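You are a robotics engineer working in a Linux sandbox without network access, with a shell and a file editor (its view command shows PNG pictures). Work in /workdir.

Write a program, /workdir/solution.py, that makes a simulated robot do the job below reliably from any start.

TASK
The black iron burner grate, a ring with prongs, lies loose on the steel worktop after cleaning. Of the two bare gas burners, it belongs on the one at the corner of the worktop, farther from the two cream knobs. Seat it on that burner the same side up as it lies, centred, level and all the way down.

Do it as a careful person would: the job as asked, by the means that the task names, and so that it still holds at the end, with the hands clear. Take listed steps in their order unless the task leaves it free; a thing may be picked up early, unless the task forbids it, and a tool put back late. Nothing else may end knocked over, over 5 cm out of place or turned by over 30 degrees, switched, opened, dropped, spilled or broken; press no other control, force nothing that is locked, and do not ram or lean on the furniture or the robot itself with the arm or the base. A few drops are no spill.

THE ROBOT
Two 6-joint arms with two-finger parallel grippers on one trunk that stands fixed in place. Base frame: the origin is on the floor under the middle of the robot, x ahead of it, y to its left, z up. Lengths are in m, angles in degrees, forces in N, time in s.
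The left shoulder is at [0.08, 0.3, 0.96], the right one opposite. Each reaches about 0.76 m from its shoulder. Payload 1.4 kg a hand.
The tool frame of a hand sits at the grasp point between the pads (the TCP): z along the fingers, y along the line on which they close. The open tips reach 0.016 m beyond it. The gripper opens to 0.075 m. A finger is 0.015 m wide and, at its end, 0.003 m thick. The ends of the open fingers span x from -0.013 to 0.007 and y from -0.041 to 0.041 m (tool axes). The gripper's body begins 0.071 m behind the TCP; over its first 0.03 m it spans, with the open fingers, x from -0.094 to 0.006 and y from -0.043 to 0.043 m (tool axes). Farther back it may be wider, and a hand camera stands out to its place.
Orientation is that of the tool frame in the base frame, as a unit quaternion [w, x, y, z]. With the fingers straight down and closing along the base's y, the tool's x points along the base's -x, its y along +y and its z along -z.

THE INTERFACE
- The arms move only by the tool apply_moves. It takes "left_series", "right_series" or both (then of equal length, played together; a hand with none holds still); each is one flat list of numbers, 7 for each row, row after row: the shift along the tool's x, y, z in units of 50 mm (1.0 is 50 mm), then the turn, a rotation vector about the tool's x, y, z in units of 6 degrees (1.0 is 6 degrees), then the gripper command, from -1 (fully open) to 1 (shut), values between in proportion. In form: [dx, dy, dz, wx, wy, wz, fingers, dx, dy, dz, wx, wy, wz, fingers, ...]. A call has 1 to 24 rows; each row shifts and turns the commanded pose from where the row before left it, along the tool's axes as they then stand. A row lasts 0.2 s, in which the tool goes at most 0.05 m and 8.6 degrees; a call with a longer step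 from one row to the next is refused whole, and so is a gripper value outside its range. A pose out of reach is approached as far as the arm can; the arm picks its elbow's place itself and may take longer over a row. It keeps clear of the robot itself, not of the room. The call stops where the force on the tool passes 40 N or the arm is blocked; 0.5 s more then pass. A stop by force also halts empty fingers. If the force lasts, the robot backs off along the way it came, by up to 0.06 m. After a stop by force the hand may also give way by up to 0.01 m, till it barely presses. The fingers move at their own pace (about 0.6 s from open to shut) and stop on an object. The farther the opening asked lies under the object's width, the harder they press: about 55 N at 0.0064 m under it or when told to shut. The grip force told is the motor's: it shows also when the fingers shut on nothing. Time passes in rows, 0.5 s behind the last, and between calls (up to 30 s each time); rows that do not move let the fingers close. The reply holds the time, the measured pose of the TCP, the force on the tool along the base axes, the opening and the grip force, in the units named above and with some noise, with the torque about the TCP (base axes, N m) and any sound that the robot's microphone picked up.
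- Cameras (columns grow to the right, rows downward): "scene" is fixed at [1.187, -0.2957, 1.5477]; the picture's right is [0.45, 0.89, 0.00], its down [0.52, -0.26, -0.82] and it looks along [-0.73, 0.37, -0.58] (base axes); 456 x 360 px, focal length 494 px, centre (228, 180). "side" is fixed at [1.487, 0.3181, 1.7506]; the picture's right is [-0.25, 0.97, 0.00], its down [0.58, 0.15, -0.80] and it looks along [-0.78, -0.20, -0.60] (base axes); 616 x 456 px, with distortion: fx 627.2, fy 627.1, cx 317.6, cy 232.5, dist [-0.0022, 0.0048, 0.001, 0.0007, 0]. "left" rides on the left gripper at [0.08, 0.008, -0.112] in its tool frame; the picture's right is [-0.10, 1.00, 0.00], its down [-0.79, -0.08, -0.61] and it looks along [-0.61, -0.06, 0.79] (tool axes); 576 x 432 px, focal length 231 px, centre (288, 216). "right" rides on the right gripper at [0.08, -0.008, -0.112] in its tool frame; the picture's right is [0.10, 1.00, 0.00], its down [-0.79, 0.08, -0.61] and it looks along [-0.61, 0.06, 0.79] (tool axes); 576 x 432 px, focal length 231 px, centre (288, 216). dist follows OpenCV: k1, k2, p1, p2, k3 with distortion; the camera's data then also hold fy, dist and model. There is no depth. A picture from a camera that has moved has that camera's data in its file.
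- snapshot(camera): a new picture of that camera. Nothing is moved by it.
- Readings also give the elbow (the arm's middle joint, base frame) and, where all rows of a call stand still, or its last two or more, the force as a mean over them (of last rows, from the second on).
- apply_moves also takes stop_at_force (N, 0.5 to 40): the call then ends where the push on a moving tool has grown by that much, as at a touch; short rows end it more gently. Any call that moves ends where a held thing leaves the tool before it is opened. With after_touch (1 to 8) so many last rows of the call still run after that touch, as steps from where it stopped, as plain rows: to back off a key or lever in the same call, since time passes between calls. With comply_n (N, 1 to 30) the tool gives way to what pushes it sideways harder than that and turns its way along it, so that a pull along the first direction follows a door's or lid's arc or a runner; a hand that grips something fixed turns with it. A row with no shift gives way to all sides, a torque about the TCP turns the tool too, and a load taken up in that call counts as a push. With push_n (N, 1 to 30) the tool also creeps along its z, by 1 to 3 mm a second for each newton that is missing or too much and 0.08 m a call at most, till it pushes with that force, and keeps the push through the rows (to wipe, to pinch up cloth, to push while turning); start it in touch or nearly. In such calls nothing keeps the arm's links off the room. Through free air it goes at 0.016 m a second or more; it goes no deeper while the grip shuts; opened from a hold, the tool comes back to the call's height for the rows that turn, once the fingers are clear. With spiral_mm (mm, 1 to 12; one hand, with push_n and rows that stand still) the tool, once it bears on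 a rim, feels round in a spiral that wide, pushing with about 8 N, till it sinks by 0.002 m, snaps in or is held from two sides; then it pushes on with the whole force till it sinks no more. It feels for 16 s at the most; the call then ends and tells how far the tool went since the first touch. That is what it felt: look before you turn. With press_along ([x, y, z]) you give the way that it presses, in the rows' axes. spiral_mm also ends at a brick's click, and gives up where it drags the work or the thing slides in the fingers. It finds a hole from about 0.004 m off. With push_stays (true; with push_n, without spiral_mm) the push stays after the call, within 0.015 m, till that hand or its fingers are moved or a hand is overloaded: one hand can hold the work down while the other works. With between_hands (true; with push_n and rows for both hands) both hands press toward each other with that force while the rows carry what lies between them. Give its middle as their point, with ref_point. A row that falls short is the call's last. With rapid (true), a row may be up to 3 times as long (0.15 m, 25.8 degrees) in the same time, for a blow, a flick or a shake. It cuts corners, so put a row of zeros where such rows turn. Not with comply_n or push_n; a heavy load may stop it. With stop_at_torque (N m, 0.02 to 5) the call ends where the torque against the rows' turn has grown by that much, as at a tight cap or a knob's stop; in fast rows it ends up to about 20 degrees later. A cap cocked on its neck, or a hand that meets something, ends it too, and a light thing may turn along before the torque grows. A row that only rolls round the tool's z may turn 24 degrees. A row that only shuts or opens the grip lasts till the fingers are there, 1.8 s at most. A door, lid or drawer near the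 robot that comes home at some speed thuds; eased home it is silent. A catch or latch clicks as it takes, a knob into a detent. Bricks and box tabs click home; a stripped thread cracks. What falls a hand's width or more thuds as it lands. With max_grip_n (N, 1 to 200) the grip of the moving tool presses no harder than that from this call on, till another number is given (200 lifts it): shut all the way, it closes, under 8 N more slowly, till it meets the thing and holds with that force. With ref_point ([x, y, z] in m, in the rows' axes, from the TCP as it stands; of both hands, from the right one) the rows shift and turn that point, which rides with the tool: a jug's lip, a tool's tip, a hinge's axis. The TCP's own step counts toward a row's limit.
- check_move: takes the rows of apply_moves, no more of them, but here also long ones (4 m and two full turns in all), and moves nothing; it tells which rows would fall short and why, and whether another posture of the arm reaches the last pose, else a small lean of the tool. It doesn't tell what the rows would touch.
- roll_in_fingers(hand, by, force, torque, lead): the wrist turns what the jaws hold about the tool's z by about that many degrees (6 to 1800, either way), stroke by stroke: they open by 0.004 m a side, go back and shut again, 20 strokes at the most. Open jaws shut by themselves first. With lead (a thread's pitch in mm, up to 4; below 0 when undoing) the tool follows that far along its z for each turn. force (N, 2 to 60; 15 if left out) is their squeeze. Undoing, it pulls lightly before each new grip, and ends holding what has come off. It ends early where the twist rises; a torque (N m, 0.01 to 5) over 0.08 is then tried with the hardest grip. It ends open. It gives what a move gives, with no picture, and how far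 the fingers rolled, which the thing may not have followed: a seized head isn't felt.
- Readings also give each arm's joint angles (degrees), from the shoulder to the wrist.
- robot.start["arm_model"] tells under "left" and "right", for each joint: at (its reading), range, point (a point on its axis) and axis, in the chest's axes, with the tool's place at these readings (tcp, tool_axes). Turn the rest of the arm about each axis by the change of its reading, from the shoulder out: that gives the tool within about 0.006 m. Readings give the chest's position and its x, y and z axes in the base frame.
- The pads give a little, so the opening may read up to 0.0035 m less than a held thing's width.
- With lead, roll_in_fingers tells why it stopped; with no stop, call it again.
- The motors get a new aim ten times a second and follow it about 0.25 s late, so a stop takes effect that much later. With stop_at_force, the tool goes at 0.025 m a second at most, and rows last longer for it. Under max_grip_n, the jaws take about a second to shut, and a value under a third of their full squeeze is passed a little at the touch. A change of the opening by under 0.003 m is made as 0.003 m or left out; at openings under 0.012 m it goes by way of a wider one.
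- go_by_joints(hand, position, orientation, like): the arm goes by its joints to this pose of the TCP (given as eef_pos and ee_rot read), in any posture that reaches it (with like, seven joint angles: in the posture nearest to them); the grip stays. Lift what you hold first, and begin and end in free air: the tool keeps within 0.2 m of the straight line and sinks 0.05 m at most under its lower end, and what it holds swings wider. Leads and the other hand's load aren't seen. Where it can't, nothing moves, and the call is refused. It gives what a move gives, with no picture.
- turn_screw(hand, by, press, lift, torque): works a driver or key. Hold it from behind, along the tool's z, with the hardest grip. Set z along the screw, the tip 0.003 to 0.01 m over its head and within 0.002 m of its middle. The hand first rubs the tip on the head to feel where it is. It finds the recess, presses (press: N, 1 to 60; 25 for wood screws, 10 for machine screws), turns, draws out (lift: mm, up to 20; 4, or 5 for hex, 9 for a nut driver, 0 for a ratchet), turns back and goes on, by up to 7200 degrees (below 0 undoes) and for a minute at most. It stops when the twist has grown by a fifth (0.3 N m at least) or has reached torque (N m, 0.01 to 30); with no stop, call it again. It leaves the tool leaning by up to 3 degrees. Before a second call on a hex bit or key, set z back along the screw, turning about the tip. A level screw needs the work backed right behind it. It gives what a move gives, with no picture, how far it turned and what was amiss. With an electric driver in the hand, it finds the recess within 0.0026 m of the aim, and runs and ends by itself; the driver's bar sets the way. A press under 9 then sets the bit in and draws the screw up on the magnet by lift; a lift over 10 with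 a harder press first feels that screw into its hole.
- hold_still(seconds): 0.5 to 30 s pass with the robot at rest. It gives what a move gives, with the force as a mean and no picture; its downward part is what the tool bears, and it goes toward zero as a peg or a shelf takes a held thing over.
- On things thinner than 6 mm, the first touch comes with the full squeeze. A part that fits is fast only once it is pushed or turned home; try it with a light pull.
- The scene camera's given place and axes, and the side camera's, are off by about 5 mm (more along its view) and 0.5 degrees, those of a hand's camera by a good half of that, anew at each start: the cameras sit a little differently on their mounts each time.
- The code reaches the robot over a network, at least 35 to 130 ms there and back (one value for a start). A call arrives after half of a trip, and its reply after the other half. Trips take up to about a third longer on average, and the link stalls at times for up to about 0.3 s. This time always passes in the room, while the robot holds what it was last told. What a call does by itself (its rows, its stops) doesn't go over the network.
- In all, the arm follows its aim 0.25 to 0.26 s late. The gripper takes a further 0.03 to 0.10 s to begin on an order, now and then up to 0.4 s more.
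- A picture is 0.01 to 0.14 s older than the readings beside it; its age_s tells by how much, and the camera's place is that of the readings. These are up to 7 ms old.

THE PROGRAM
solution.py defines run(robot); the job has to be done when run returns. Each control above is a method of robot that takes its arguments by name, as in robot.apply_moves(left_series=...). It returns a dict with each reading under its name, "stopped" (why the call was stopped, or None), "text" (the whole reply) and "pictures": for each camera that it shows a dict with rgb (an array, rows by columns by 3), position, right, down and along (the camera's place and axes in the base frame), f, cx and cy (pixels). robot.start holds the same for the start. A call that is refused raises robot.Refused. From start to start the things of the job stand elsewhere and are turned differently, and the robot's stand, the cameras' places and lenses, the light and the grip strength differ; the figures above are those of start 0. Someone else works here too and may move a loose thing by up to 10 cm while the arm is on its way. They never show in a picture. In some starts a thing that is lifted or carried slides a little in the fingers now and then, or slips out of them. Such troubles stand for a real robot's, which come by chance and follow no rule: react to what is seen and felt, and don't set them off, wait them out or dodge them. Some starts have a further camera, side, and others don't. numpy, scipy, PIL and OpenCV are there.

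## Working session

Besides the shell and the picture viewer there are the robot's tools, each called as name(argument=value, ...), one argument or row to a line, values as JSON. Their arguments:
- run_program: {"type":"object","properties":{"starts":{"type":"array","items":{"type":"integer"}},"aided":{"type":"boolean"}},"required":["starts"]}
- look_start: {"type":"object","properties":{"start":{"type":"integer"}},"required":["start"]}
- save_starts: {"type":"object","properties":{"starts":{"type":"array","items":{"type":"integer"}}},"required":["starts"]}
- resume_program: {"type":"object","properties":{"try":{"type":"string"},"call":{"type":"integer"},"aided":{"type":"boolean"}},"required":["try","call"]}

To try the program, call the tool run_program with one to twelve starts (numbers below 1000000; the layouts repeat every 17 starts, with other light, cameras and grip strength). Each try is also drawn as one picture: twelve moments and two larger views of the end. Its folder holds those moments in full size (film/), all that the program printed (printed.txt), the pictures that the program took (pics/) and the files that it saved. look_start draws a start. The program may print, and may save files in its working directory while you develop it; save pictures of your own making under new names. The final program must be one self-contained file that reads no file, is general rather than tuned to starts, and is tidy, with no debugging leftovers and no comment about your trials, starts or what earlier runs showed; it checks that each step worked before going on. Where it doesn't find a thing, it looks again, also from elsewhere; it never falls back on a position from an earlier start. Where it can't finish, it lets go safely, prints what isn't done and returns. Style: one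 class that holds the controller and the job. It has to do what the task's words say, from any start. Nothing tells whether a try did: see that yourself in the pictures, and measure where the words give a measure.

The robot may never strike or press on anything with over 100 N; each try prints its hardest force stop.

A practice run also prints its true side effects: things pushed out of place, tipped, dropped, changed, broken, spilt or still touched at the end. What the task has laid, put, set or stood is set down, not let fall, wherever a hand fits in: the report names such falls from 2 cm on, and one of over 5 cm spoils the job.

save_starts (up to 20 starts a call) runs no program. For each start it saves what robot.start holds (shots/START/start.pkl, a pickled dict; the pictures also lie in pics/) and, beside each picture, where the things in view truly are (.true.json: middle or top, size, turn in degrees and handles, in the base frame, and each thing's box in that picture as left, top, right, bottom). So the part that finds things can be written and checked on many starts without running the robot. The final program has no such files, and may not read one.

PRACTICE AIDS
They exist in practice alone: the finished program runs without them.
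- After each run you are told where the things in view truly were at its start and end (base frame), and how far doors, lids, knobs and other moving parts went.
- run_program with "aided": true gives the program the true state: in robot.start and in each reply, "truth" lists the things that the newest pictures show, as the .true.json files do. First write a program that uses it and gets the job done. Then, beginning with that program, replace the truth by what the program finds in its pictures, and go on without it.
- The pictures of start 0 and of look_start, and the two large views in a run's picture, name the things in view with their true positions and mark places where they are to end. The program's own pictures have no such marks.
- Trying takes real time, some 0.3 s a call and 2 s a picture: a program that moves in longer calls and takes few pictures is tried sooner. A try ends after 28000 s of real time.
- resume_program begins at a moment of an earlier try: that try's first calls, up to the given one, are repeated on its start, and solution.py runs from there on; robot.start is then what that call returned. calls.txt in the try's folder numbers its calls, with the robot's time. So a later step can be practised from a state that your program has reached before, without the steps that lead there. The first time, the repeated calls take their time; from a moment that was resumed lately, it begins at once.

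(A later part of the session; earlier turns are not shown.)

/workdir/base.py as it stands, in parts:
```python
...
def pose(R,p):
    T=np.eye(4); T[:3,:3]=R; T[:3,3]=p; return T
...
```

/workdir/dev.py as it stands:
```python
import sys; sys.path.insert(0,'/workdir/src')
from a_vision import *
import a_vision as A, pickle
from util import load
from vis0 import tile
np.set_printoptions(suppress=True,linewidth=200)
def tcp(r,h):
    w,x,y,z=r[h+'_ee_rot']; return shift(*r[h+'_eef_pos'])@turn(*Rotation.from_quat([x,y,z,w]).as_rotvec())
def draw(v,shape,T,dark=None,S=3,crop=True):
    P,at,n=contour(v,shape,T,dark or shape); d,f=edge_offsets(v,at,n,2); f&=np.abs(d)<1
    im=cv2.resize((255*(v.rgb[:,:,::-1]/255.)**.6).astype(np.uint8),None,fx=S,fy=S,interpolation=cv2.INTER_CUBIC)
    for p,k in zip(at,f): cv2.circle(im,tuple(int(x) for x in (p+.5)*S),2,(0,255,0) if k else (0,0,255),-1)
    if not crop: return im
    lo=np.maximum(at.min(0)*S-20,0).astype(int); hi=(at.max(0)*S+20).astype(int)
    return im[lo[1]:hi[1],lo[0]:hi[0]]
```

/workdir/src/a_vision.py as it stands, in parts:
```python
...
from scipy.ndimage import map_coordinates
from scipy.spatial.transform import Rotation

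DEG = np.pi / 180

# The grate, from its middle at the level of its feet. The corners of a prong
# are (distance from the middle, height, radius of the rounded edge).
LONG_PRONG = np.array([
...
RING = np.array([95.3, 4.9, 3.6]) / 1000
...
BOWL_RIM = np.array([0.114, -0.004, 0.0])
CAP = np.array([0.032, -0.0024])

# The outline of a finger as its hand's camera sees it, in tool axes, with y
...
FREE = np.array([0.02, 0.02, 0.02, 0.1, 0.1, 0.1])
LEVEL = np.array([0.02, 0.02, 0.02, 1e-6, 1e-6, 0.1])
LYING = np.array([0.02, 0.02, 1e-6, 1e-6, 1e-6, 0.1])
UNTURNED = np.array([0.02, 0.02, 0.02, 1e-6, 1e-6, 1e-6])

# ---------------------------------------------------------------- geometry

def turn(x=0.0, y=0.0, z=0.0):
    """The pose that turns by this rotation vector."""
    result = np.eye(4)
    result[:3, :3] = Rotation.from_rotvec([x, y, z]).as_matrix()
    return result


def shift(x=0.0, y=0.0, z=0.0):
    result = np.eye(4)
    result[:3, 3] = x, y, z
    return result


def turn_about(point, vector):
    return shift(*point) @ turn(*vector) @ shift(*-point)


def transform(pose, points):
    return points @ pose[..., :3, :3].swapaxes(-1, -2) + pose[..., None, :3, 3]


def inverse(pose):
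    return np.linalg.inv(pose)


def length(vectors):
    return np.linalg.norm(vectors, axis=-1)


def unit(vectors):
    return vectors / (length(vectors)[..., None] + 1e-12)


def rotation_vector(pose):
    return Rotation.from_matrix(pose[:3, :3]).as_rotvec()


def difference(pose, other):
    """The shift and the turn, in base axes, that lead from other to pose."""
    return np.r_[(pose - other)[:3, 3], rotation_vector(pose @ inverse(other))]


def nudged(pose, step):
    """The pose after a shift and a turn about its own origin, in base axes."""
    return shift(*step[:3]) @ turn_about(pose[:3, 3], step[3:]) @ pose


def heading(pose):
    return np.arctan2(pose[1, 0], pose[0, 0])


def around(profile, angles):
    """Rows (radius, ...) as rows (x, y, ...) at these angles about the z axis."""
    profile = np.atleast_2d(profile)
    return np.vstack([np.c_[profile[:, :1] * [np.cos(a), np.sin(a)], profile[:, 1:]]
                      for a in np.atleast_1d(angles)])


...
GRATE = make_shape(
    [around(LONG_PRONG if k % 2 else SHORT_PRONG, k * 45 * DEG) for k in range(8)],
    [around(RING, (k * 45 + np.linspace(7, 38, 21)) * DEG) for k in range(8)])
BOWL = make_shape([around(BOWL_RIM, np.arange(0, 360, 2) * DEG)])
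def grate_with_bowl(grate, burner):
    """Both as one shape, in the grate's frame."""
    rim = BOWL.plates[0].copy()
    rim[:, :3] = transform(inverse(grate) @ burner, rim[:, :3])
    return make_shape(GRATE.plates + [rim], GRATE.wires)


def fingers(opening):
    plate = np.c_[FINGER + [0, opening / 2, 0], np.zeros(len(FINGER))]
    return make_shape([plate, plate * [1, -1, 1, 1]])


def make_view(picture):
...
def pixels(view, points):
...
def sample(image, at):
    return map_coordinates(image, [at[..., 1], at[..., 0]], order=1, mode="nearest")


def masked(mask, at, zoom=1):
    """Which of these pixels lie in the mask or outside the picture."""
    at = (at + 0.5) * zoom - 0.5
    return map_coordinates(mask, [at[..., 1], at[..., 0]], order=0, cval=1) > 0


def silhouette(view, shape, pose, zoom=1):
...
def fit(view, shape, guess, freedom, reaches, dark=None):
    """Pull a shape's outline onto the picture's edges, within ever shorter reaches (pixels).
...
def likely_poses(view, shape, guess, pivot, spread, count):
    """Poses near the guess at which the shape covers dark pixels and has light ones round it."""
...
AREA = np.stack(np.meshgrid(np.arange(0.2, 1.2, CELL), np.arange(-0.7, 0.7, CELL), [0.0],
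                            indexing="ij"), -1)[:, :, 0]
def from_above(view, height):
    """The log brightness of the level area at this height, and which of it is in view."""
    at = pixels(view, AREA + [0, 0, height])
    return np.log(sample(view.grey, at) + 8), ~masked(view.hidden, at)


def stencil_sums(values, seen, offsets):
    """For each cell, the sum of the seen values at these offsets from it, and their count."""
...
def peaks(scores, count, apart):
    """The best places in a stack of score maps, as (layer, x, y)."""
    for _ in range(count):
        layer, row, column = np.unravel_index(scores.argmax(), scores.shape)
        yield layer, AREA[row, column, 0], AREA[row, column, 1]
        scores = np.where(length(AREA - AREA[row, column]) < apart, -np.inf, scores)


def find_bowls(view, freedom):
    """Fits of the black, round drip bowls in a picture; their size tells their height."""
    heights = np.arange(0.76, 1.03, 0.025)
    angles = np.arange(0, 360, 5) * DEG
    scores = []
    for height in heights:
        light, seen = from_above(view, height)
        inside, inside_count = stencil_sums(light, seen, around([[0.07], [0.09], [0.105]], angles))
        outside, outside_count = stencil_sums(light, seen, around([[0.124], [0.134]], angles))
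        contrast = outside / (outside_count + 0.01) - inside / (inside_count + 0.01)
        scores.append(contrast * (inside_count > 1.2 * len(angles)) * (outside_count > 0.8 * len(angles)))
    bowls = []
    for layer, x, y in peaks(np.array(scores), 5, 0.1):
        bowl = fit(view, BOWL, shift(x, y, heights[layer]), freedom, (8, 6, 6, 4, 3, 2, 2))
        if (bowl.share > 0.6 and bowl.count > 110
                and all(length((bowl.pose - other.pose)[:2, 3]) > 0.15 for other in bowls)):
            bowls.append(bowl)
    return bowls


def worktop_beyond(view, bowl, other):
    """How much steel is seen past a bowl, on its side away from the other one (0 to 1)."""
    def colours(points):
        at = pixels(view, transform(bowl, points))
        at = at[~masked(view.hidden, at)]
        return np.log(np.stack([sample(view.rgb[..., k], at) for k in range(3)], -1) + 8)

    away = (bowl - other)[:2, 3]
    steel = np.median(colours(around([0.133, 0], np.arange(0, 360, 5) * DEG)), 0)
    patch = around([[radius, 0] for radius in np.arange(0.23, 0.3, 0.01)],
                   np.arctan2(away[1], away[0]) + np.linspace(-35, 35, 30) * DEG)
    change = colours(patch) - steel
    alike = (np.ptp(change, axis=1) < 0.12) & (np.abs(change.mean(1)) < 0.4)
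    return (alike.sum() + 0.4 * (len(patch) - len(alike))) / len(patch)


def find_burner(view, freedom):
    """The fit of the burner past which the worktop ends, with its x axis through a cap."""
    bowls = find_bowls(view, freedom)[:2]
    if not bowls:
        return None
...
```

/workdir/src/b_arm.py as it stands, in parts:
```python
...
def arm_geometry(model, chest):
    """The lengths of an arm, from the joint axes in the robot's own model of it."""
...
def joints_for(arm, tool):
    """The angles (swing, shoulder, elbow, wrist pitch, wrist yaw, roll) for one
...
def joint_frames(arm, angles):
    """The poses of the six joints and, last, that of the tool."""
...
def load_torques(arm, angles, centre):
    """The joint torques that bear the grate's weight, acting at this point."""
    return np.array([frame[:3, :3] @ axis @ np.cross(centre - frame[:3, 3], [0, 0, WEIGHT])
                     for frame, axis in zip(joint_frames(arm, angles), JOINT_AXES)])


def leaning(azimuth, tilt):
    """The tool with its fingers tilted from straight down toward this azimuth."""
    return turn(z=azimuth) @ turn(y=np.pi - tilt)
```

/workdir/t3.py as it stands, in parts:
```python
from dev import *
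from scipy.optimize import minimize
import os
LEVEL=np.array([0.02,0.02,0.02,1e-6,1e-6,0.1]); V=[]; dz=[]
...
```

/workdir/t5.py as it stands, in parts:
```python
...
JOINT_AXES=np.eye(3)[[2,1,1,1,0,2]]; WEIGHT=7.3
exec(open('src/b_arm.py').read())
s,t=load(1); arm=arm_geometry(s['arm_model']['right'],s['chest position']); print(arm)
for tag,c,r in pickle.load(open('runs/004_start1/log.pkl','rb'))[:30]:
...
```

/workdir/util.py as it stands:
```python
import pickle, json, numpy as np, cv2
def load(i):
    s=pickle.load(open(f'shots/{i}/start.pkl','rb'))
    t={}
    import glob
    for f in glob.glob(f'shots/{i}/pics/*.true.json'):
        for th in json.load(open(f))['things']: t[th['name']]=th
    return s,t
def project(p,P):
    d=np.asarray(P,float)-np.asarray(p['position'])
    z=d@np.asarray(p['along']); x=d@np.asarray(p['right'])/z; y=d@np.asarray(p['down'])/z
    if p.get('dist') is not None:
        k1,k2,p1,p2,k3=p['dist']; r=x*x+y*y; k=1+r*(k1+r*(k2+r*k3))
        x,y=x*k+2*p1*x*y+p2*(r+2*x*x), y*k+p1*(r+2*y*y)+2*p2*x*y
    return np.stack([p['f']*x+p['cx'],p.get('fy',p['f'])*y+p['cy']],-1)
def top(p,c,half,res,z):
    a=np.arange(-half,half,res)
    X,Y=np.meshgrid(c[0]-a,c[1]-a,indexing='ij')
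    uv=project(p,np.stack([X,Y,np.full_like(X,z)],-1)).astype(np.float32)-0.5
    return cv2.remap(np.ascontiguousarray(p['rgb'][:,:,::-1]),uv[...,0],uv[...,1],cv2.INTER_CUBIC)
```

View /workdir/my/a.png

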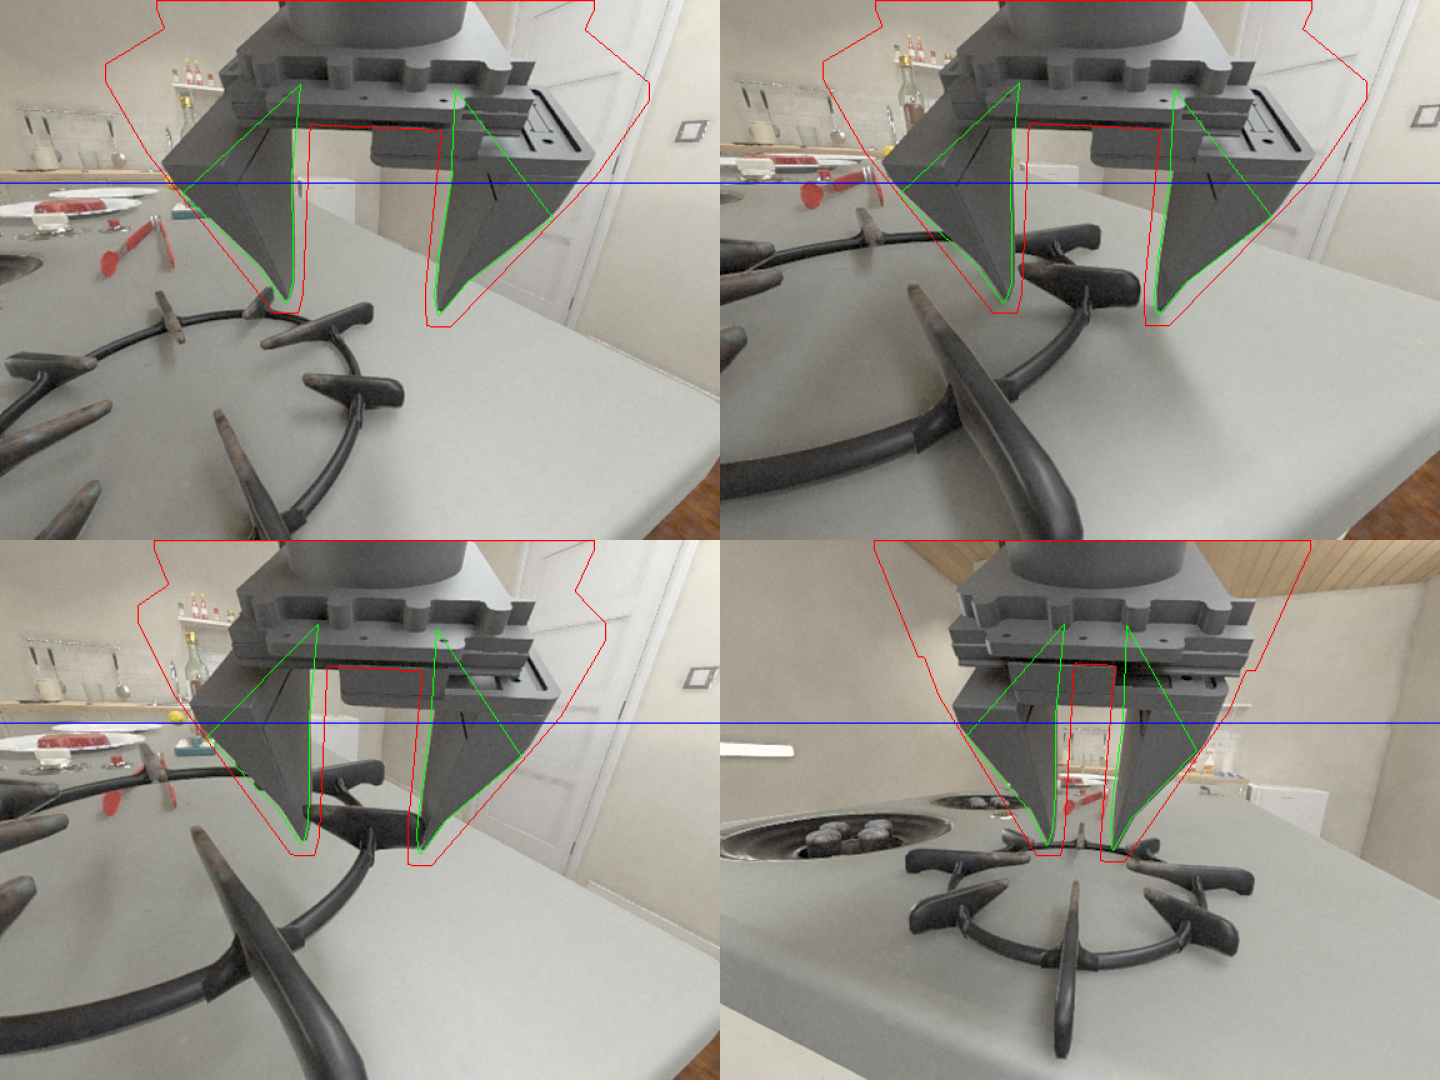

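```bash
cd /workdir; python - <<'E'
s=open('src/a_vision.py').read()
s=s.replace('''from scipy.spatial''','''from scipy.optimize import minimize
from scipy.spatial''')
s=s.replace('''DEG = np.pi / 180
''','''DEG = np.pi / 180
CIRCLE = np.arange(0, 360, 5) * DEG
QUARTERS = np.arange(4) * 90 * DEG
''')
s=s.replace('''

# ---------------------------------------------------------------- geometry''','''
# The arms: the side of each, and the axis, stiffness (N m a radian) and
# frictional lag of each joint.
HANDS = {"left": 1, "right": -1}
JOINT_AXES = np.eye(3)[[2, 1, 1, 1, 0, 2]]
STIFFNESS = np.array([80, 80, 70, 11, 10, 10])
FRICTION = np.array([0.1, 0.5, 0.5, 0.3, 0.1, 0.1]) * DEG
OPEN, SHUT = -1.0, 1.0

WEIGHT = 7.3
GRIP_POINT = np.array([0.0925, 0.0, 0.018])
GRIP_WIDTHS = 0.052, 0.061
LIFT = 0.018
TOLERANCE = 0.003


# ---------------------------------------------------------------- geometry''')
a=s.index('def find_bowls'); 
s=s[:a]+'''def find_bowls(view, freedom):
    """The poses of the black, round drip bowls; their size tells their rough height."""
    heights = np.arange(0.76, 1.03, 0.025)
    scores = []
    for height in heights:
        light, seen = from_above(view, height)
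        inside, inside_count = stencil_sums(light, seen, around([[0.07], [0.09], [0.105]], CIRCLE))
        outside, outside_count = stencil_sums(light, seen, around([[0.124], [0.134]], CIRCLE))
        contrast = outside / (outside_count + 0.01) - inside / (inside_count + 0.01)
        scores.append(contrast * (inside_count > 1.2 * len(CIRCLE)) * (outside_count > 0.8 * len(CIRCLE)))
    bowls = []
    for layer, x, y in peaks(np.array(scores), 5, 0.1):
        bowl = fit(view, BOWL, shift(x, y, heights[layer]), freedom, (8, 6, 6, 4, 3, 2, 2))
        if (bowl.share > 0.6 and bowl.count > 110
                and all(length((bowl.pose - other)[:2, 3]) > 0.15 for other in bowls)):
            bowls.append(bowl.pose)
    return bowls


def floor_beyond(view, bowl, other):
    """The share of a strip past a bowl, away from the other one, that is seen not to be steel."""
    away = (bowl - other)[:2, 3]
    frame = shift(*bowl[:3, 3]) @ turn(z=np.arctan2(away[1], away[0]))

    def colours(points):
        at = pixels(view, transform(frame, points))
        at = at[~masked(view.hidden, at)]
        return np.log(np.stack([sample(view.rgb[..., k], at) for k in range(3)], -1) + 8)

    steel = np.median(colours(around([0.133, 0], CIRCLE)), 0)
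    strip = np.mgrid[0.2:0.7:0.02, -0.1:0.1:0.02, 0:1].reshape(3, -1).T
    return (np.ptp(colours(strip) - steel, axis=1) > 0.4).sum() / len(strip)


def find_corner_bowl(view, freedom):
    """The bowl past which the worktop ends; where that is out of view, the one next to the robot."""
    bowls = find_bowls(view, freedom)[:2]

    def merit(bowl):
        floor = sum(floor_beyond(view, bowl, other) for other in bowls if other is not bowl)
        return floor - 0.5 * length(bowl[:2, 3])

    return max(bowls, key=merit, default=None)


def find_burner(view, bowl, height):
    """The exact pose of a bowl's burner, from its four pale caps, at this height of the worktop."""
    def discs(*radii):
        return (around(CAP, QUARTERS)[:, None] + around([[r, 0] for r in radii], CIRCLE[::3])).reshape(-1, 3)

    def pose_at(step):
        return nudged(guess, np.array([step[0] / 1000, step[1] / 1000, 0, 0, 0, step[2] * DEG]))

    def dullness(step):
        gaps, caps = (np.sqrt(sample(view.grey, pixels(view, transform(pose_at(step), points)))).mean()
                      for points in probes)
        return gaps - caps

    ray = (bowl - view.pose)[:3, 3]
    guess = shift(*bowl[:3, 3] + ray * (height - bowl[2, 3]) / ray[2])
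    probes = discs(0.019, 0.021), discs(0.004, 0.008, 0.012)
    start = min(np.mgrid[-4:5:4, -4:5:4, -45:45:15].reshape(3, -1).T, key=dullness)
    simplex = start + np.vstack([np.zeros(3), 2 * np.eye(3)])
    best = minimize(dullness, start, method="Nelder-Mead", options={"initial_simplex": simplex})
    return pose_at(best.x) if best.fun < -1 and length(best.x[:2]) < 8 else None


def find_grate(view, bowl, freedom):
    """The fit of the grate, wherever it lies on the worktop or over this bowl."""
    layers = []
    for height in bowl[2, 3] + np.array([RING[1], 0.016]):
        light, seen = from_above(view, height)
        disc = cv2.getStructuringElement(cv2.MORPH_ELLIPSE, (17, 17))
        thin_and_dark = np.clip(cv2.morphologyEx(light, cv2.MORPH_BLACKHAT, disc) * 2 - 0.3, 0, 1)
        over_bowl = masked(silhouette(view, BOWL, bowl), pixels(view, AREA + [0, 0, height]))
        layers.append((thin_and_dark, seen & ~over_bowl))
    ring = stencil_sums(*layers[0], around(RING[:1], CIRCLE))
    turns = np.arange(0, 90, 3) * DEG
    scores = []
    for angle in turns:
        prongs = np.vstack([around(np.arange(0.08, 0.119, 0.005)[:, None], angle + QUARTERS),
                            around(np.arange(0.065, 0.139, 0.004)[:, None], angle + QUARTERS + 45 * DEG)])
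        gaps = around([[0.06], [0.075], [0.12], [0.135]], angle + (np.arange(8) + 0.5) * 45 * DEG)
        iron, iron_count = ring + stencil_sums(*layers[1], prongs)
        stray, stray_count = stencil_sums(*layers[1], gaps)
        scores.append(iron / (iron_count + 12) - stray / (stray_count + 1))
    fits = []
    for layer, x, y in peaks(np.array(scores), 4, 0.02):
        guess = shift(x, y, bowl[2, 3]) @ turn(z=turns[layer])
        for reaches in (4, 3, 2), (3, 2, 2):
            grate = fit(view, GRATE, guess, freedom, reaches, grate_with_bowl(guess, bowl))
            guess = grate.pose
        fits.append(grate)
    return max((grate for grate in fits if grate.share > 0.5 and grate.count > 40),
               key=lambda grate: grate.count, default=None)
'''
open('src/a_vision.py','w').write(s)
E
cat > t_fixed.py <<'E'
from dev import *
import time,os
ids=[int(a) for a in sys.argv[1:]] or sorted(int(a) for a in os.listdir('shots')); R=[]
for i in ids:
    s,t=load(i); g=t['burner grate']; b=np.array(t["right burner's grate seat"]['top'])
    for c in ('scene','side'):
        if c not in s['pictures']: continue
        v=make_view(s['pictures'][c]); t0=time.time()
        B0=find_corner_bowl(v,UNTURNED)
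        if B0 is None: print(i,c,'no bowl'); continue
        G=find_grate(v,B0,LEVEL)
        if G is None: print(i,c,'no grate',B0[:3,3]); continue
        B=find_burner(v,B0,G.pose[2,3])
        if B is None: print(i,c,'no caps',B0[:3,3]); continue
        rel=((G.pose-B)[:2,3]-(np.array(g['centre'])-b)[:2])*1000
        if length(rel)<50: R.append(np.r_[(B[:3,3]-b)*1000,rel])
        print(i,c,'B',((B[:3,3]-b)*1000).round(),round(heading(B)/DEG),'G',rel.round(1),round((heading(G.pose)/DEG-g['yaw']+45)%90-45,1),round(G.share,2),G.count,round(time.time()-t0,1))
print(np.median(R,0),np.std(R,0))
E
python t_fixed.py
```

```text
0 scene B [-5. -5. -4.] 2 G [3.  1.9] 0.5 0.9 807 2.1
0 side B [ 1.  3. -4.] 0 G [-0.5  2.2] -0.0 0.95 770 2.0
1 scene B [ -2. -11.  -4.] 1 G [1.9 4.8] -0.5 0.84 812 2.0
1 side B [283.  -2.  -4.] 1 G [-283.3    4.3] -0.5 0.98 769 2.0
2 scene B [278.  -2.   6.] 1 G [-280.9    2.9] 0.1 0.98 793 2.0
2 side B [ 5. -4.  6.] 0 G [-0.3  1.8] -0.3 0.88 681 2.0
3 scene B [-9. -1. -7.] 2 G [2.3 3.3] 0.7 0.95 807 1.9
3 side no caps [0.89377623 0.18371057 0.93337346]
4 scene B [ -4. -12.  10.] 0 G [0.2 2.4] -0.9 0.98 813 2.0
4 side B [ 3. -2.  0.] 2 G [-1.2  1.6] -0.7 0.87 732 2.0
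5 scene B [-6.  7. 10.] 1 G [1.  3.6] -0.3 0.98 754 2.0
5 side B [-5. -3.  1.] 1 G [0.3 2.6] -0.5 0.91 714 2.1
6 scene B [1. 5. 3.] 1 G [0.6 1.1] -0.7 0.94 750 2.0
6 side B [6. 1. 3.] 1 G [0.2 1.6] -0.6 0.65 522 2.2
7 scene B [ 2. -6.  7.] 1 G [2.  1.6] 0.3 0.99 857 2.1
7 side B [-1. -6.  1.] 1 G [1.9 2. ] 0.4 0.9 767 2.1
8 scene B [ -1.  11. -11.] 1 G [1.7 1.4] 0.2 0.98 824 2.0
8 side B [-6.  2. -2.] 3 G [0.4 3.9] -0.4 0.97 870 2.1
9 scene B [-4.  6.  8.] 2 G [5.4 0.8] 1.4 0.96 752 2.1
9 side B [-3.  2. -3.] 0 G [2.1 2.2] 0.6 0.96 689 2.2
10 scene B [-8.  2.  7.] 1 G [1.2 0.2] -0.0 0.72 653 2.0
10 side B [-6. -0.  7.] 1 G [2.8 0.4] 0.3 0.85 657 2.0
11 scene B [-2.  3.  5.] 2 G [1.6 2.2] 0.3 0.67 580 2.0
11 side B [ 2. -6.  2.] 1 G [-1.8  2.4] -0.3 0.87 755 2.1
12 scene B [ 1. -6. 11.] 3 G [1.5 2.6] -0.1 0.99 735 1.9
12 side B [-0.  5. -3.] 0 G [0.7 2. ] -0.5 0.93 814 2.0
13 scene B [ 4. -6.  6.] 0 G [0.2 2.1] -0.2 0.97 749 2.0
13 side B [ 2. -4.  3.] 1 G [0.3 0.7] 0.3 0.89 631 2.1
14 scene B [274. -11.  -8.] 1 G [-284.6    3.6] 0.1 0.99 803 2.1
14 side B [-5. -3. -4.] 1 G [1.3 1.6] 0.4 0.74 601 2.2
15 scene B [-1. -1. -6.] 1 G [2.2 2.2] 0.4 0.99 774 2.2
15 side B [ 1.  2. -1.] 2 G [0.6 1.9] 0.3 0.85 713 2.2
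16 scene B [  2.   6. -10.] 2 G [1.2 2. ] -0.3 0.97 845 2.1
16 side B [ 7.  2. -0.] 1 G [0.1 2.5] -0.5 0.91 766 2.1
17 scene B [  6. -14.  -0.] 1 G [0.8 2.1] 0.1 1.0 905 2.0
17 side B [281.   2.   9.] 1 G [-284.1    3.8] -0.0 0.93 819 2.1
18 scene B [ 2.  7. -3.] 0 G [0.5 2.7] -0.7 0.98 784 2.0
18 side B [-6. -3. -0.] 2 G [1.2 2.4] -0.3 0.77 598 2.1
19 scene B [-10.   7.   4.] 2 G [3.7 0.8] 0.8 0.93 880 2.1
19 side B [-0. -7.  6.] 2 G [-0.8  2. ] -0.1 0.92 782 2.1
[-0.58378428 -0.66985469  1.15479788  0.96589897  2.0129439 ] [4.33692686 5.75410354 5.51715886 1.37871912 0.92529167]
```

```bash
cd /workdir; python - <<'E'
s=open('src/a_vision.py').read()
s=s.replace('''CAP = np.array([0.032, -0.0024])
''','''CAPS = np.array([[31, -2, -2.4], [-1, 30, -2.4], [-33, -2, -2.4], [-1, -34, -2.4]]) / 1000
''').replace('around(CAP, QUARTERS)[:, None]','CAPS[:, None]')
open('src/a_vision.py','w').write(s)
s=open('src/b_arm.py').read()
s+='''

def swinging_path(arm, start, end, stride):
    """Tool poses from start to end that go round the arm's foot and ease in and
    out, each with the share of the way that it has come."""
    swing = joints_for(arm, end)[0][0] - joints_for(arm, start)[0][0]
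    rest = difference(turn_about(arm.foot, [0, 0, -swing]) @ end, start)
    whole = difference(end, start)
    count = int(1.5 * max(length(whole[:3]), 0.3 * length(whole[3:])) / stride) + 1
    shares = (1 - np.cos(np.linspace(0, np.pi, count + 1)[1:])) / 2
    return [(share, turn_about(arm.foot, [0, 0, swing * share]) @ nudged(start, rest * share))
            for share in shares]


def rows_between(start, end, grip):
    """The rows of apply_moves that lead from one commanded pose to another."""
    whole = difference(end, start)
    count = int(max(length(whole[:3]) / 0.049, length(whole[3:]) / (8.4 * DEG))) + 1
    poses = [nudged(start, whole * k / count) for k in range(count + 1)]
    steps = [inverse(a) @ b for a, b in zip(poses, poses[1:])]
    return [np.r_[step[:3, 3] / 0.05, rotation_vector(step) / (6 * DEG), grip] for step in steps]


# ---------------------------------------------------------------- planning

def strain(arm, tools):
    """How awkward it is to work at these tool poses; infinite where the arm can't."""
    angles, spare = joints_for(arm, shift(z=LIFT) @ tools)
    pitch, yaw, roll = np.moveaxis(np.abs(angles[..., 3:]) / DEG, -1, 0)
    cost = (np.maximum(0.03 - spare, 0) / 0.018) ** 2 + (yaw / 45) ** 4 + (roll / 70) ** 4
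    return np.where((spare > 0.0065) & (pitch < 80) & (yaw < 70) & (roll < 100), cost, np.inf)


def plan_carry(arms, grate, burner):
    """The first leg of the easiest way to the burner, or None where the grate is too far off to lift."""
    lying = (heading(grate) - heading(burner) + 45 * DEG) % (90 * DEG) - 45 * DEG
    skews = np.r_[np.clip(lying, -20 * DEG, 20 * DEG), np.arange(-15, 16, 5) * DEG]
    seats = [burner @ turn(z=skew) for skew in skews]
    side = np.sign((inverse(burner) @ grate)[1, 3])
    halts = [burner @ shift(-nearer, side * aside) @ turn(z=angle) for nearer in (0.03, 0.045, 0.06)
             for aside in np.arange(0.15, 0.31, 0.015) for angle in CIRCLE[:18:2]]
    halts = [halt for halt in halts if transform(inverse(burner) @ halt, GRATE.points)[:, 0].min() > -0.165]
    places = np.array([grate] + seats + halts)

    kinds = [(hand, way, tilt) for hand in arms for way in (-90, 90) for tilt in (30, 35, 40, 44, 48)]
    holds = np.array([[turn(z=prong) @ shift(*GRIP_POINT) @ leaning(way * DEG, tilt * DEG)
                       for prong in QUARTERS] for _, way, tilt in kinds])
    by_prong = np.array([strain(arms[hand], places[:, None] @ hold) + ((tilt - 30) / 18) ** 3
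                         for (hand, _, tilt), hold in zip(kinds, holds)])
    costs = by_prong.min(2) + 2.5
    to_go = np.r_[np.inf, 0, 0.3 + (skews[1:] / (20 * DEG)) ** 2, np.full(len(halts), np.inf)]
    for _ in range(2):
        to_go = np.minimum(to_go, (costs + (costs + to_go).min(1, keepdims=True)).min(0))
    totals = costs[:, :1] + costs + to_go
    if np.isinf(totals.min()):
        return None
    kind, place = np.unravel_index(totals.argmin(), totals.shape)
    first, last = holds[kind, by_prong[kind, [0, place]].argmin(1)]
    return SimpleNamespace(hand=kinds[kind][0], hold=first, widths=GRIP_WIDTHS,
                           step=difference(places[place] @ last, grate @ first))


def plan_pull(arms, grate):
    """How to slide the grate nearer by the end of a prong, or None where none is in reach."""
    holds = [turn(z=prong) @ shift(*PULL_POINT) @ leaning(np.pi, 45 * DEG) for prong in CIRCLE[::9]]
    cost, hand, hold = min(((strain(arms[hand], grate @ hold), hand, hold) for hand in arms for hold in holds),
                           key=lambda choice: choice[0])
    outward = unit((grate @ hold - grate)[:2, 3])
    return None if np.isinf(cost) else SimpleNamespace(
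        hand=hand, hold=hold, widths=PULL_WIDTHS, step=np.r_[0.08 * outward, np.zeros(4)])
'''
open('src/b_arm.py','w').write(s)
s=open('src/a_vision.py').read()
s=s.replace('''LIFT = 0.018
''','''PULL_POINT = np.array([0.115, 0.0, 0.02])
PULL_WIDTHS = 0.003, 0.013
LIFT = 0.018
''')
open('src/a_vision.py','w').write(s)
E
cat > src/c_job.py <<'E'


# ---------------------------------------------------------------- the job

class GrateSeater:
    """Moves the arms and does the job. A step that didn't work raises RuntimeError."""

    def __init__(self, robot):
        self.robot = robot
        self.readings = robot.start
        self.cameras = [name for name in robot.start["pictures"] if name not in HANDS]
        self.burners = {}
        self.arms = {hand: arm_geometry(robot.start["arm_model"][hand], robot.start["chest position"])
                     for hand in HANDS}
        for hand, arm in self.arms.items():
            arm.grip, arm.burden = OPEN, np.zeros(3)
            arm.mount, arm.mount_count = np.eye(4), 0
            self.restart_from_readings(hand)

    # Moving

    def tool(self, hand):
        w, x, y, z = self.readings[f"{hand}_ee_rot"]
        return shift(*self.readings[f"{hand}_eef_pos"]) @ turn(*Rotation.from_quat([x, y, z, w]).as_rotvec())

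    def opening(self, hand):
        return self.readings[f"{hand}_grip_width"]

    def restart_from_readings(self, hand):
        arm = self.arms[hand]
        arm.goal = arm.command = self.tool(hand)
        arm.load, arm.way, arm.trim = 0.0, np.zeros(6), np.zeros(6)

    def rows_to(self, hand, goal, load, stride):
        """Rows that lead the soft joints by as much as friction and the borne share of the grate hold them back."""
        arm = self.arms[hand]
        rows, before = [], joints_for(arm, arm.goal)[0]
        for share, pose in swinging_path(arm, arm.goal, goal, stride):
            angles = joints_for(arm, pose)[0]
            arm.way = np.clip(arm.way + (angles - before) / (0.3 * DEG), -1, 1)
            sag = load_torques(arm, angles, transform(pose, arm.burden)[0]) / STIFFNESS
            aim = angles + arm.trim + FRICTION * arm.way + sag * (arm.load + share * (load - arm.load))
            aim[2] = max(aim[2], 12 * DEG)
            command = joint_frames(arm, aim)[-1]
            rows += rows_between(arm.command, command, arm.grip)
            arm.command, before = command, angles
        arm.goal, arm.load = goal, load
        return rows

    def play(self, rows):
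        count = max(map(len, rows.values()))
        for hand in rows:
            rows[hand] += [np.r_[np.zeros(6), self.arms[hand].grip]] * (count - len(rows[hand]))
        for first in range(0, count, 24):
            self.readings = self.robot.apply_moves(
                **{f"{hand}_series": np.ravel(rows[hand][first:first + 24]).tolist() for hand in rows})
            if self.readings["stopped"] or "out of reach" in self.readings["text"]:
                for hand in rows:
                    self.restart_from_readings(hand)
                raise RuntimeError(f"a move ended early ({self.readings['stopped'] or 'out of reach'})")

    def move(self, goals, load=0.0, stride=0.035):
        self.play({hand: self.rows_to(hand, goal, load, stride) for hand, goal in goals.items()})

    def move_exactly(self, hand, goal, load=0.0, stride=0.015, within=0.0015):
        """Move, then trim the command until the readings agree with the goal."""
        arm = self.arms[hand]
        self.move({hand: goal}, load, stride)
        for _ in range(5):
            if length(difference(goal, self.tool(hand)) * np.repeat([1, 0.05], 3)) < within:
                break
            error = joints_for(arm, goal)[0] - joints_for(arm, self.tool(hand))[0]
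            arm.trim += np.clip(error, -2 * DEG, 2 * DEG) * 0.8
            arm.way = np.clip(arm.way + error / (0.3 * DEG), -1, 1)
            self.move({hand: goal}, load)

    def set_grip(self, hand, grip):
        self.arms[hand].grip = grip
        self.play({hand: [np.r_[np.zeros(6), grip]] * 3})

    def park(self, hands):
        """Raise the open hands and swing them out of the cameras' way."""
        self.move({hand: shift(z=max(0, TRAVEL_HEIGHT - self.arms[hand].goal[2, 3])) @ self.arms[hand].goal
                   for hand in hands})
        self.move({hand: shift(*self.arms[hand].foot[:2], TRAVEL_HEIGHT + 0.02) @ turn(z=HANDS[hand] * 75 * DEG)
                   @ shift(0.3) @ leaning(0, 30 * DEG) for hand in hands})

    # Looking

    def view(self, camera):
        """A new picture; in that of a hand, the fingers tell how its camera sits, and are masked."""
        view = make_view(self.robot.snapshot(camera=camera)["pictures"][camera])
        if camera in HANDS:
            arm, tool, shape = self.arms[camera], self.tool(camera), fingers(self.opening(camera))
            view.hidden[int(view.centre[1] + 0.3 * view.focal[1]):] = 1
            seen = fit(view, shape, tool, 0.3 * UNTURNED, (10, 8, 6, 4, 3, 2, 2))
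            if seen.share > 0.6 and seen.count > arm.mount_count:
                arm.mount, arm.mount_count = inverse(seen.pose) @ tool, seen.count
            view.pose = tool @ arm.mount @ inverse(tool) @ view.pose
            view.hidden |= cv2.dilate(silhouette(view, shape, tool), np.ones((11, 11), np.uint8))
        return view

    def survey_with(self, camera):
        """The fit of the grate in one camera, with the burner as that camera first saw it."""
        view = self.view(camera)
        burner = self.burners.get(camera)
        bowl = find_corner_bowl(view, UNTURNED) if burner is None else burner
        if bowl is None or min(length(bowl[:3, 3] - arm.foot) for arm in self.arms.values()) > 0.78:
            return None
        grate = find_grate(view, bowl, LEVEL if burner is None else LYING)
        if grate and burner is None:
            burner = self.burners[camera] = find_burner(view, bowl, grate.pose[2, 3])
        if grate is None or burner is None:
            return None
        grate.burner = burner
        return grate

    def survey(self):
        """The poses of the grate and of its burner."""
        for _ in range(2):
            fits = [grate for grate in map(self.survey_with, self.cameras) if grate]
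            if fits:
                break
        else:
            raise RuntimeError("the grate or its burner isn't to be seen")
        best = max(fits, key=lambda grate: grate.count)
        offsets = np.array([(grate.pose - grate.burner - best.pose + best.burner)[:2, 3] for grate in fits])
        return best.pose, shift(*-offsets[length(offsets) < 0.008].mean(0)) @ best.burner

    def sight(self, hand, guess, dark, rough):
        """The grate's pose near a guess, as this hand's camera and readings have it."""
        view = self.view(hand)
        guesses = [guess]
        if rough:
            guesses += likely_poses(view, dark, guess, self.tool(hand)[:3, 3], np.repeat([0.008, 0.05], 3), 5)
        best = max((fit(view, GRATE, pose, FREE, (10, 8, 6, 4, 3, 2, 2), dark) for pose in guesses),
                   key=lambda grate: grate.count)
        if best.share < 0.45:
            raise RuntimeError("the grate isn't where it was seen")
        return best.pose

    # Handling

    def take(self, leg, grate, burner):
        """Bring the fingers round the prong by sight and shut them."""
        hand, dark = leg.hand, grate_with_bowl(grate, burner)
        self.move({hand: shift(z=0.05) @ grate @ leg.hold @ shift(z=-0.06)})
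        grate = self.sight(hand, grate, dark, True)
        self.move_exactly(hand, grate @ leg.hold @ shift(z=-0.04), stride=0.025, within=0.004)
        grate = self.sight(hand, grate, dark, False)
        for _ in range(3):
            self.move_exactly(hand, grate @ leg.hold)
            grate = self.sight(hand, grate, dark, False)
            if length((grate @ leg.hold - self.tool(hand))[:3, 3]) < 0.003:
                break
        else:
            raise RuntimeError("the fingers didn't get round the prong")
        self.set_grip(hand, SHUT)
        self.check_hold(leg)

    def check_hold(self, leg):
        if not leg.widths[0] < self.opening(leg.hand) < leg.widths[1]:
            raise RuntimeError("the fingers don't hold the prong")

    def carry(self, leg):
        """Lift the held grate just clear of the worktop, carry it and set it down."""
        hand, start = leg.hand, self.tool(leg.hand)
        end = nudged(start, leg.step)
        self.arms[hand].burden = inverse(leg.hold)[:3, 3]
        against_droop = turn(*unit(np.cross(self.arms[hand].burden, leg.hold[2, :3])) * DROOP)
        for pose, height, stride, within in ((start, LIFT, 0.005, 0.004), (end, LIFT, 0.025, 0.004),
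                                             (end, 0.004, 0.005, 0.0015)):
            self.move_exactly(hand, shift(z=height) @ pose @ against_droop, 1.0, stride, within)
            self.check_hold(leg)
        self.arms[hand].trim = np.zeros(6)
        self.move({hand: end}, stride=0.003)

    def pull(self, leg):
        self.move({leg.hand: nudged(self.tool(leg.hand), leg.step)}, stride=0.012)
        self.check_hold(leg)

    def let_go(self, hand):
        """Open without strain on the grate, draw back along the fingers and park."""
        arm = self.arms[hand]
        arm.goal, arm.way, arm.trim = self.tool(hand), np.zeros(6), np.zeros(6)
        self.move({hand: arm.goal})
        self.set_grip(hand, OPEN)
        self.move({hand: shift(z=0.02) @ arm.goal @ shift(z=-0.04)}, stride=0.02)
        self.park([hand])

    def work(self):
        self.park(HANDS)
        for _ in range(6):
            grate, burner = self.survey()
            if length((grate - burner)[:2, 3]) < TOLERANCE:
                print("The grate is seated.")
                return
            leg = plan_carry(self.arms, grate, burner)
            action = self.carry if leg else self.pull
            leg = leg or plan_pull(self.arms, grate)
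            try:
                self.take(leg, grate, burner)
                action(leg)
            except RuntimeError as trouble:
                print(f"Starting over: {trouble}.")
            self.let_go(leg.hand)


def run(robot):
    GrateSeater(robot).work()
E
python - <<'E'
s=open('/workdir/src/a_vision.py').read()
s=s.replace('''LIFT = 0.018
''','''DROOP = 2.3 * DEG
LIFT = 0.018
TRAVEL_HEIGHT = 1.0
''')
open('/workdir/src/a_vision.py','w').write(s)
E
cat > src/z_debug.py <<'E'


# ================= development only
import pickle, traceback
np.set_printoptions(suppress=True, linewidth=250)
LOG, LINES = [], []
def say(*a): LINES.append(' '.join(str(x) for x in a))
def truth_of(r, name='burner grate'):
    for t in r.get('truth') or []:
        if isinstance(t, dict) and t.get('name') == name: return t
class Proxy:
    def __init__(s, r): s.r = r; s.start = r.start; s.Refused = r.Refused; LOG.append(('start', None, r.start))
    def __getattr__(s, n):
        def f(**kw):
            o = getattr(s.r, n)(**kw); LOG.append((n, kw, o)); return o
        return f
_fit = fit; FITS = []
def fit(*a, **k):
    o = _fit(*a, **k); FITS.append(o); return o
class Debug(GrateSeater):
    def play(s, rows):
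        try: super().play(rows)
        finally:
            r = s.readings; t = truth_of(r)
            who = [f.name for f in traceback.extract_stack() if f.name in ('take','carry','pull','let_go','park','set_grip','survey','set_down')]
            for h in rows:
                a = s.arms[h]; T = s.tool(h); q, m = joints_for(a, T); d = difference(T, a.goal)
                LOG.append(('state', h, dict(goal=a.goal, command=a.command, load=a.load, way=a.way.copy(), trim=a.trim.copy(), burden=a.burden, tool=T, who=who, truth=t)))
                say(f"{r['time']:5.1f} {who[-1] if who else '':8s} {h[0]} n{len(rows[h]):2d} p{T[:3,3].round(3)} e{(d[:3]*1000).round(1)}{(d[3:]/DEG).round(1)} lag{((joints_for(a,a.command)[0]-q)/DEG).round(1)} m{m*1000:.0f} F{length(np.array(r[h+'_contact_force'])):.0f} w{r[h+'_grip_width']*1000:.1f}",
                    r['stopped'] or '', f"| {t['centre'][:2]} y{t['yaw']} t{t['tilt']} {t['foot_top_z']}" if t else '')
    def survey_with(s, c):
        g = super().survey_with(c); t = truth_of(LOG[-1][2]); b = truth_of(LOG[0][2], "right burner's grate seat")
        say('  survey', c, g and f"{g.pose[:3,3].round(4)} rel{((g.pose-g.burner)[:2,3]*1000).round(1)} yaw{heading(g.pose)/DEG:.1f} sh{g.share:.2f} n{g.count}",
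            f"true{((np.array(t['centre'])-b['top'])[:2]*1000).round()}" if t and b else '')
        LOG.append(('survey', c, g)); return g
    def sight(s, hand, guess, dark, *a, **k):
        n = len(FITS); G = None
        try:
            G = super().sight(hand, guess, dark, *a, **k); return G
        finally:
            F = FITS[n:]; b = max(F[1:], key=lambda f: f.count); d = difference(b.pose, guess)
            say(f"  sight fing{F[0].share:.2f}{((inverse(F[0].pose)@s.tool(hand))[:3,3]*1000).round(1)} sh{[round(float(f.share),2) for f in F[1:]]} n{b.count} doubt{b.doubt*1000:.1f} d{(d[:3]*1000).round(1)}{(d[3:]/DEG).round(1)}")
            LOG.append(('sight', hand, dict(guess=guess, dark=dark, pose=b.pose, ok=G is not None, tool=s.tool(hand), mount=s.arms[hand].mount, opening=s.opening(hand))))
    def take(s, leg, grate, burner):
        T = grate @ leg.hold
        say(f"== {leg.hand} tilt{np.arccos(-T[2,2])/DEG:.0f} az{np.arctan2(T[1,2],T[0,2])/DEG:.0f} at{T[:3,3].round(3)} step{leg.step[:2].round(3)} {leg.step[5]/DEG:.0f} to{(inverse(burner)@nudged(T,leg.step)@inverse(leg.hold))[:2,3].round(3)}")
        LOG.append(('leg', leg, (grate, burner))); return super().take(leg, grate, burner)
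def run(robot):
    try: Debug(Proxy(robot)).work()
    except Exception: say(traceback.format_exc()); print(traceback.format_exc()[-600:])
    pickle.dump(LOG, open('log.pkl', 'wb')); open('trace.txt', 'w').write('\n'.join(LINES) + '\n')
E
cat > build.sh <<'E'
cd /workdir; cat src/a_vision.py src/b_arm.py src/c_job.py > prog.py
if [ "$1" = final ]; then cp prog.py solution.py; else cat prog.py src/z_debug.py "$@" > solution.py; fi
python -c "import solution"
E
bash build.sh; sed -i 's/from a_vision import \*/from prog import */; s/import a_vision as A/import prog as A/' dev.py
cat > t_plan.py <<'E'
from dev import *
import time
for i in range(17):
    s,t=load(i); g=t['burner grate']; B=shift(*t["right burner's grate seat"]['top']); G=shift(*g['centre'][:2],0.91)@turn(z=g['yaw']*DEG)
    arms={h:arm_geometry(s['arm_model'][h],s['chest position']) for h in HANDS}; o=''; t0=time.time()
    for k in range(5):
        if length((G-B)[:2,3])<1e-3: break
        l=plan_carry(arms,G,B) or plan_pull(arms,G); T=G@l.hold; E=nudged(T,l.step); G=E@inverse(l.hold); a,m=joints_for(arms[l.hand],np.array([T,E]))
        o+=f" | {l.hand[0]} t{np.arccos(-T[2,2])/DEG:.0f} m{(m*1000).round()} roll{(a[:,5]/DEG).round()} turn{l.step[5]/DEG:.0f} to{((G-B)[:2,3]*1000).round()} y{(heading(G)/DEG+45)%90-45:.0f}"
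    print(i,o)
E
python t_plan.py
```

```text
0  | r t35 m[30. 38.] roll[ -6. -45.] turn46 to[ -45. -225.] y-10 | l t40 m[33. 35.] roll[-11.   9.] turn-0 to[0. 0.] y-10
1  | r t35 m[87. 44.] roll[29. 16.] turn29 to[ -45. -150.] y0 | l t40 m[29. 42.] roll[-23.  -9.] turn-0 to[0. 0.] y0
2  | r t35 m[43. 44.] roll[ 7. 16.] turn-3 to[ -45. -150.] y0 | l t40 m[29. 42.] roll[-23.  -9.] turn0 to[0. 0.] y0
3  | l t44 m[33. 70.] roll[-30.  -8.] turn-0 to[ 0. -0.] y4
4  | r t35 m[84. 44.] roll[-0. 16.] turn-6 to[ -45. -150.] y0 | l t40 m[28. 42.] roll[-23.  -9.] turn-0 to[0. 0.] y0
5  | r t44 m[24. 29.] roll[  0. -49.] turn65 to[ -45. -150.] y-10 | l t48 m[13. 33.] roll[-10. -12.] turn15 to[0. 0.] y5
6  | r t35 m[51. 44.] roll[24. 16.] turn22 to[ -45. -150.] y0 | l t40 m[29. 42.] roll[-23.  -9.] turn0 to[0. 0.] y0
7  | l t48 m[17. 41.] roll[ 19. -14.] turn64 to[0. 0.] y-5
8  | l t48 m[27. 60.] roll[-18.   1.] turn0 to[ 0. -0.] y-11
9  | l t48 m[19. 68.] roll[24. 46.] turn-0 to[0. 0.] y17
10  | r t48 m[111.  16.] roll[-7. 20.] turn-13 to[0. 0.] y-0
11  | r t48 m[52. 16.] roll[-18.  20.] turn-27 to[0. 0.] y0
12  | l t48 m[35. 41.] roll[ 10. -14.] turn53 to[ 0. -0.] y-5
13  | r t48 m[123.  16.] roll[-32. -26.] turn12 to[0. 0.] y-20
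14  | r t44 m[31. 18.] roll[ -7. -45.] turn51 to[ -45. -165.] y-10 | l t48 m[27. 36.] roll[-8. -4.] turn10 to[0. 0.] y-0
15  | r t44 m[30. 30.] roll[29. 15.] turn27 to[ -45. -180.] y-0 | l t48 m[28. 36.] roll[-18.  -4.] turn-0 to[0. 0.] y-0
16  | l t48 m[14. 70.] roll[ 0. -3.] turn23 to[0. 0.] y-20
```

run_program(
  starts=[0,5,10],
  aided=true,
)

```text
start 0: the program ran to its end; ended at 230 s after 159 calls; force stops 0; side effects: none; picture: runs/005_start0/film.png
truly, at the start (base frame, m): burner grate middle [0.615, -0.113, 0.922], turned -146.0 degrees; right burner's grate seat top [0.629, 0.207, 0.91], turned -180.0 degrees; drip bowl middle [0.629, 0.207, 0.893], turned -180.0 degrees
truly, at the end (base frame, m): burner grate middle [0.626, 0.208, 0.92], turned -99.0 degrees; right burner's grate seat top [0.629, 0.207, 0.91], turned -180.0 degrees

start 5: the program ran to its end; ended at 221 s after 147 calls; force stops 0; side effects: none; picture: runs/005_start5/film.png
truly, at the start (base frame, m): burner grate middle [0.678, -0.224, 0.922], turned -165.0 degrees; right burner's grate seat top [0.679, 0.107, 0.91], turned -180.0 degrees; oven temperature dial middle [0.661, 0.22, 0.726], turned to 0.0 degrees (shut 0.0, open 260.0); drip bowl middle [0.679, 0.107, 0.893], turned -180.0 degrees
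truly, at the end (base frame, m): burner grate middle [0.674, 0.112, 0.92], turned -179.0 degrees; right burner's grate seat top [0.679, 0.107, 0.91], turned -180.0 degrees
truly, parts that move: oven temperature dial turns from 0 (shut) to 260 (open) degrees: 0 at the start, 0 to 0 on the way, 0 at the end
Starting over: the grate isn't where it was seen.

start 10: the program ran to its end; ended at 221 s after 151 calls; force stops 0; side effects: none; picture: runs/005_start10/film.png
truly, at the start (base frame, m): burner grate middle [0.576, -0.171, 0.922], turned -77.0 degrees; right burner's grate seat top [0.629, 0.057, 0.91], turned -180.0 degrees; drip bowl middle [0.629, 0.057, 0.893], turned -180.0 degrees
truly, at the end (base frame, m): burner grate middle [0.627, 0.066, 0.92], turned -89.0 degrees; right burner's grate seat top [0.629, 0.057, 0.91], turned -180.0 degrees
```

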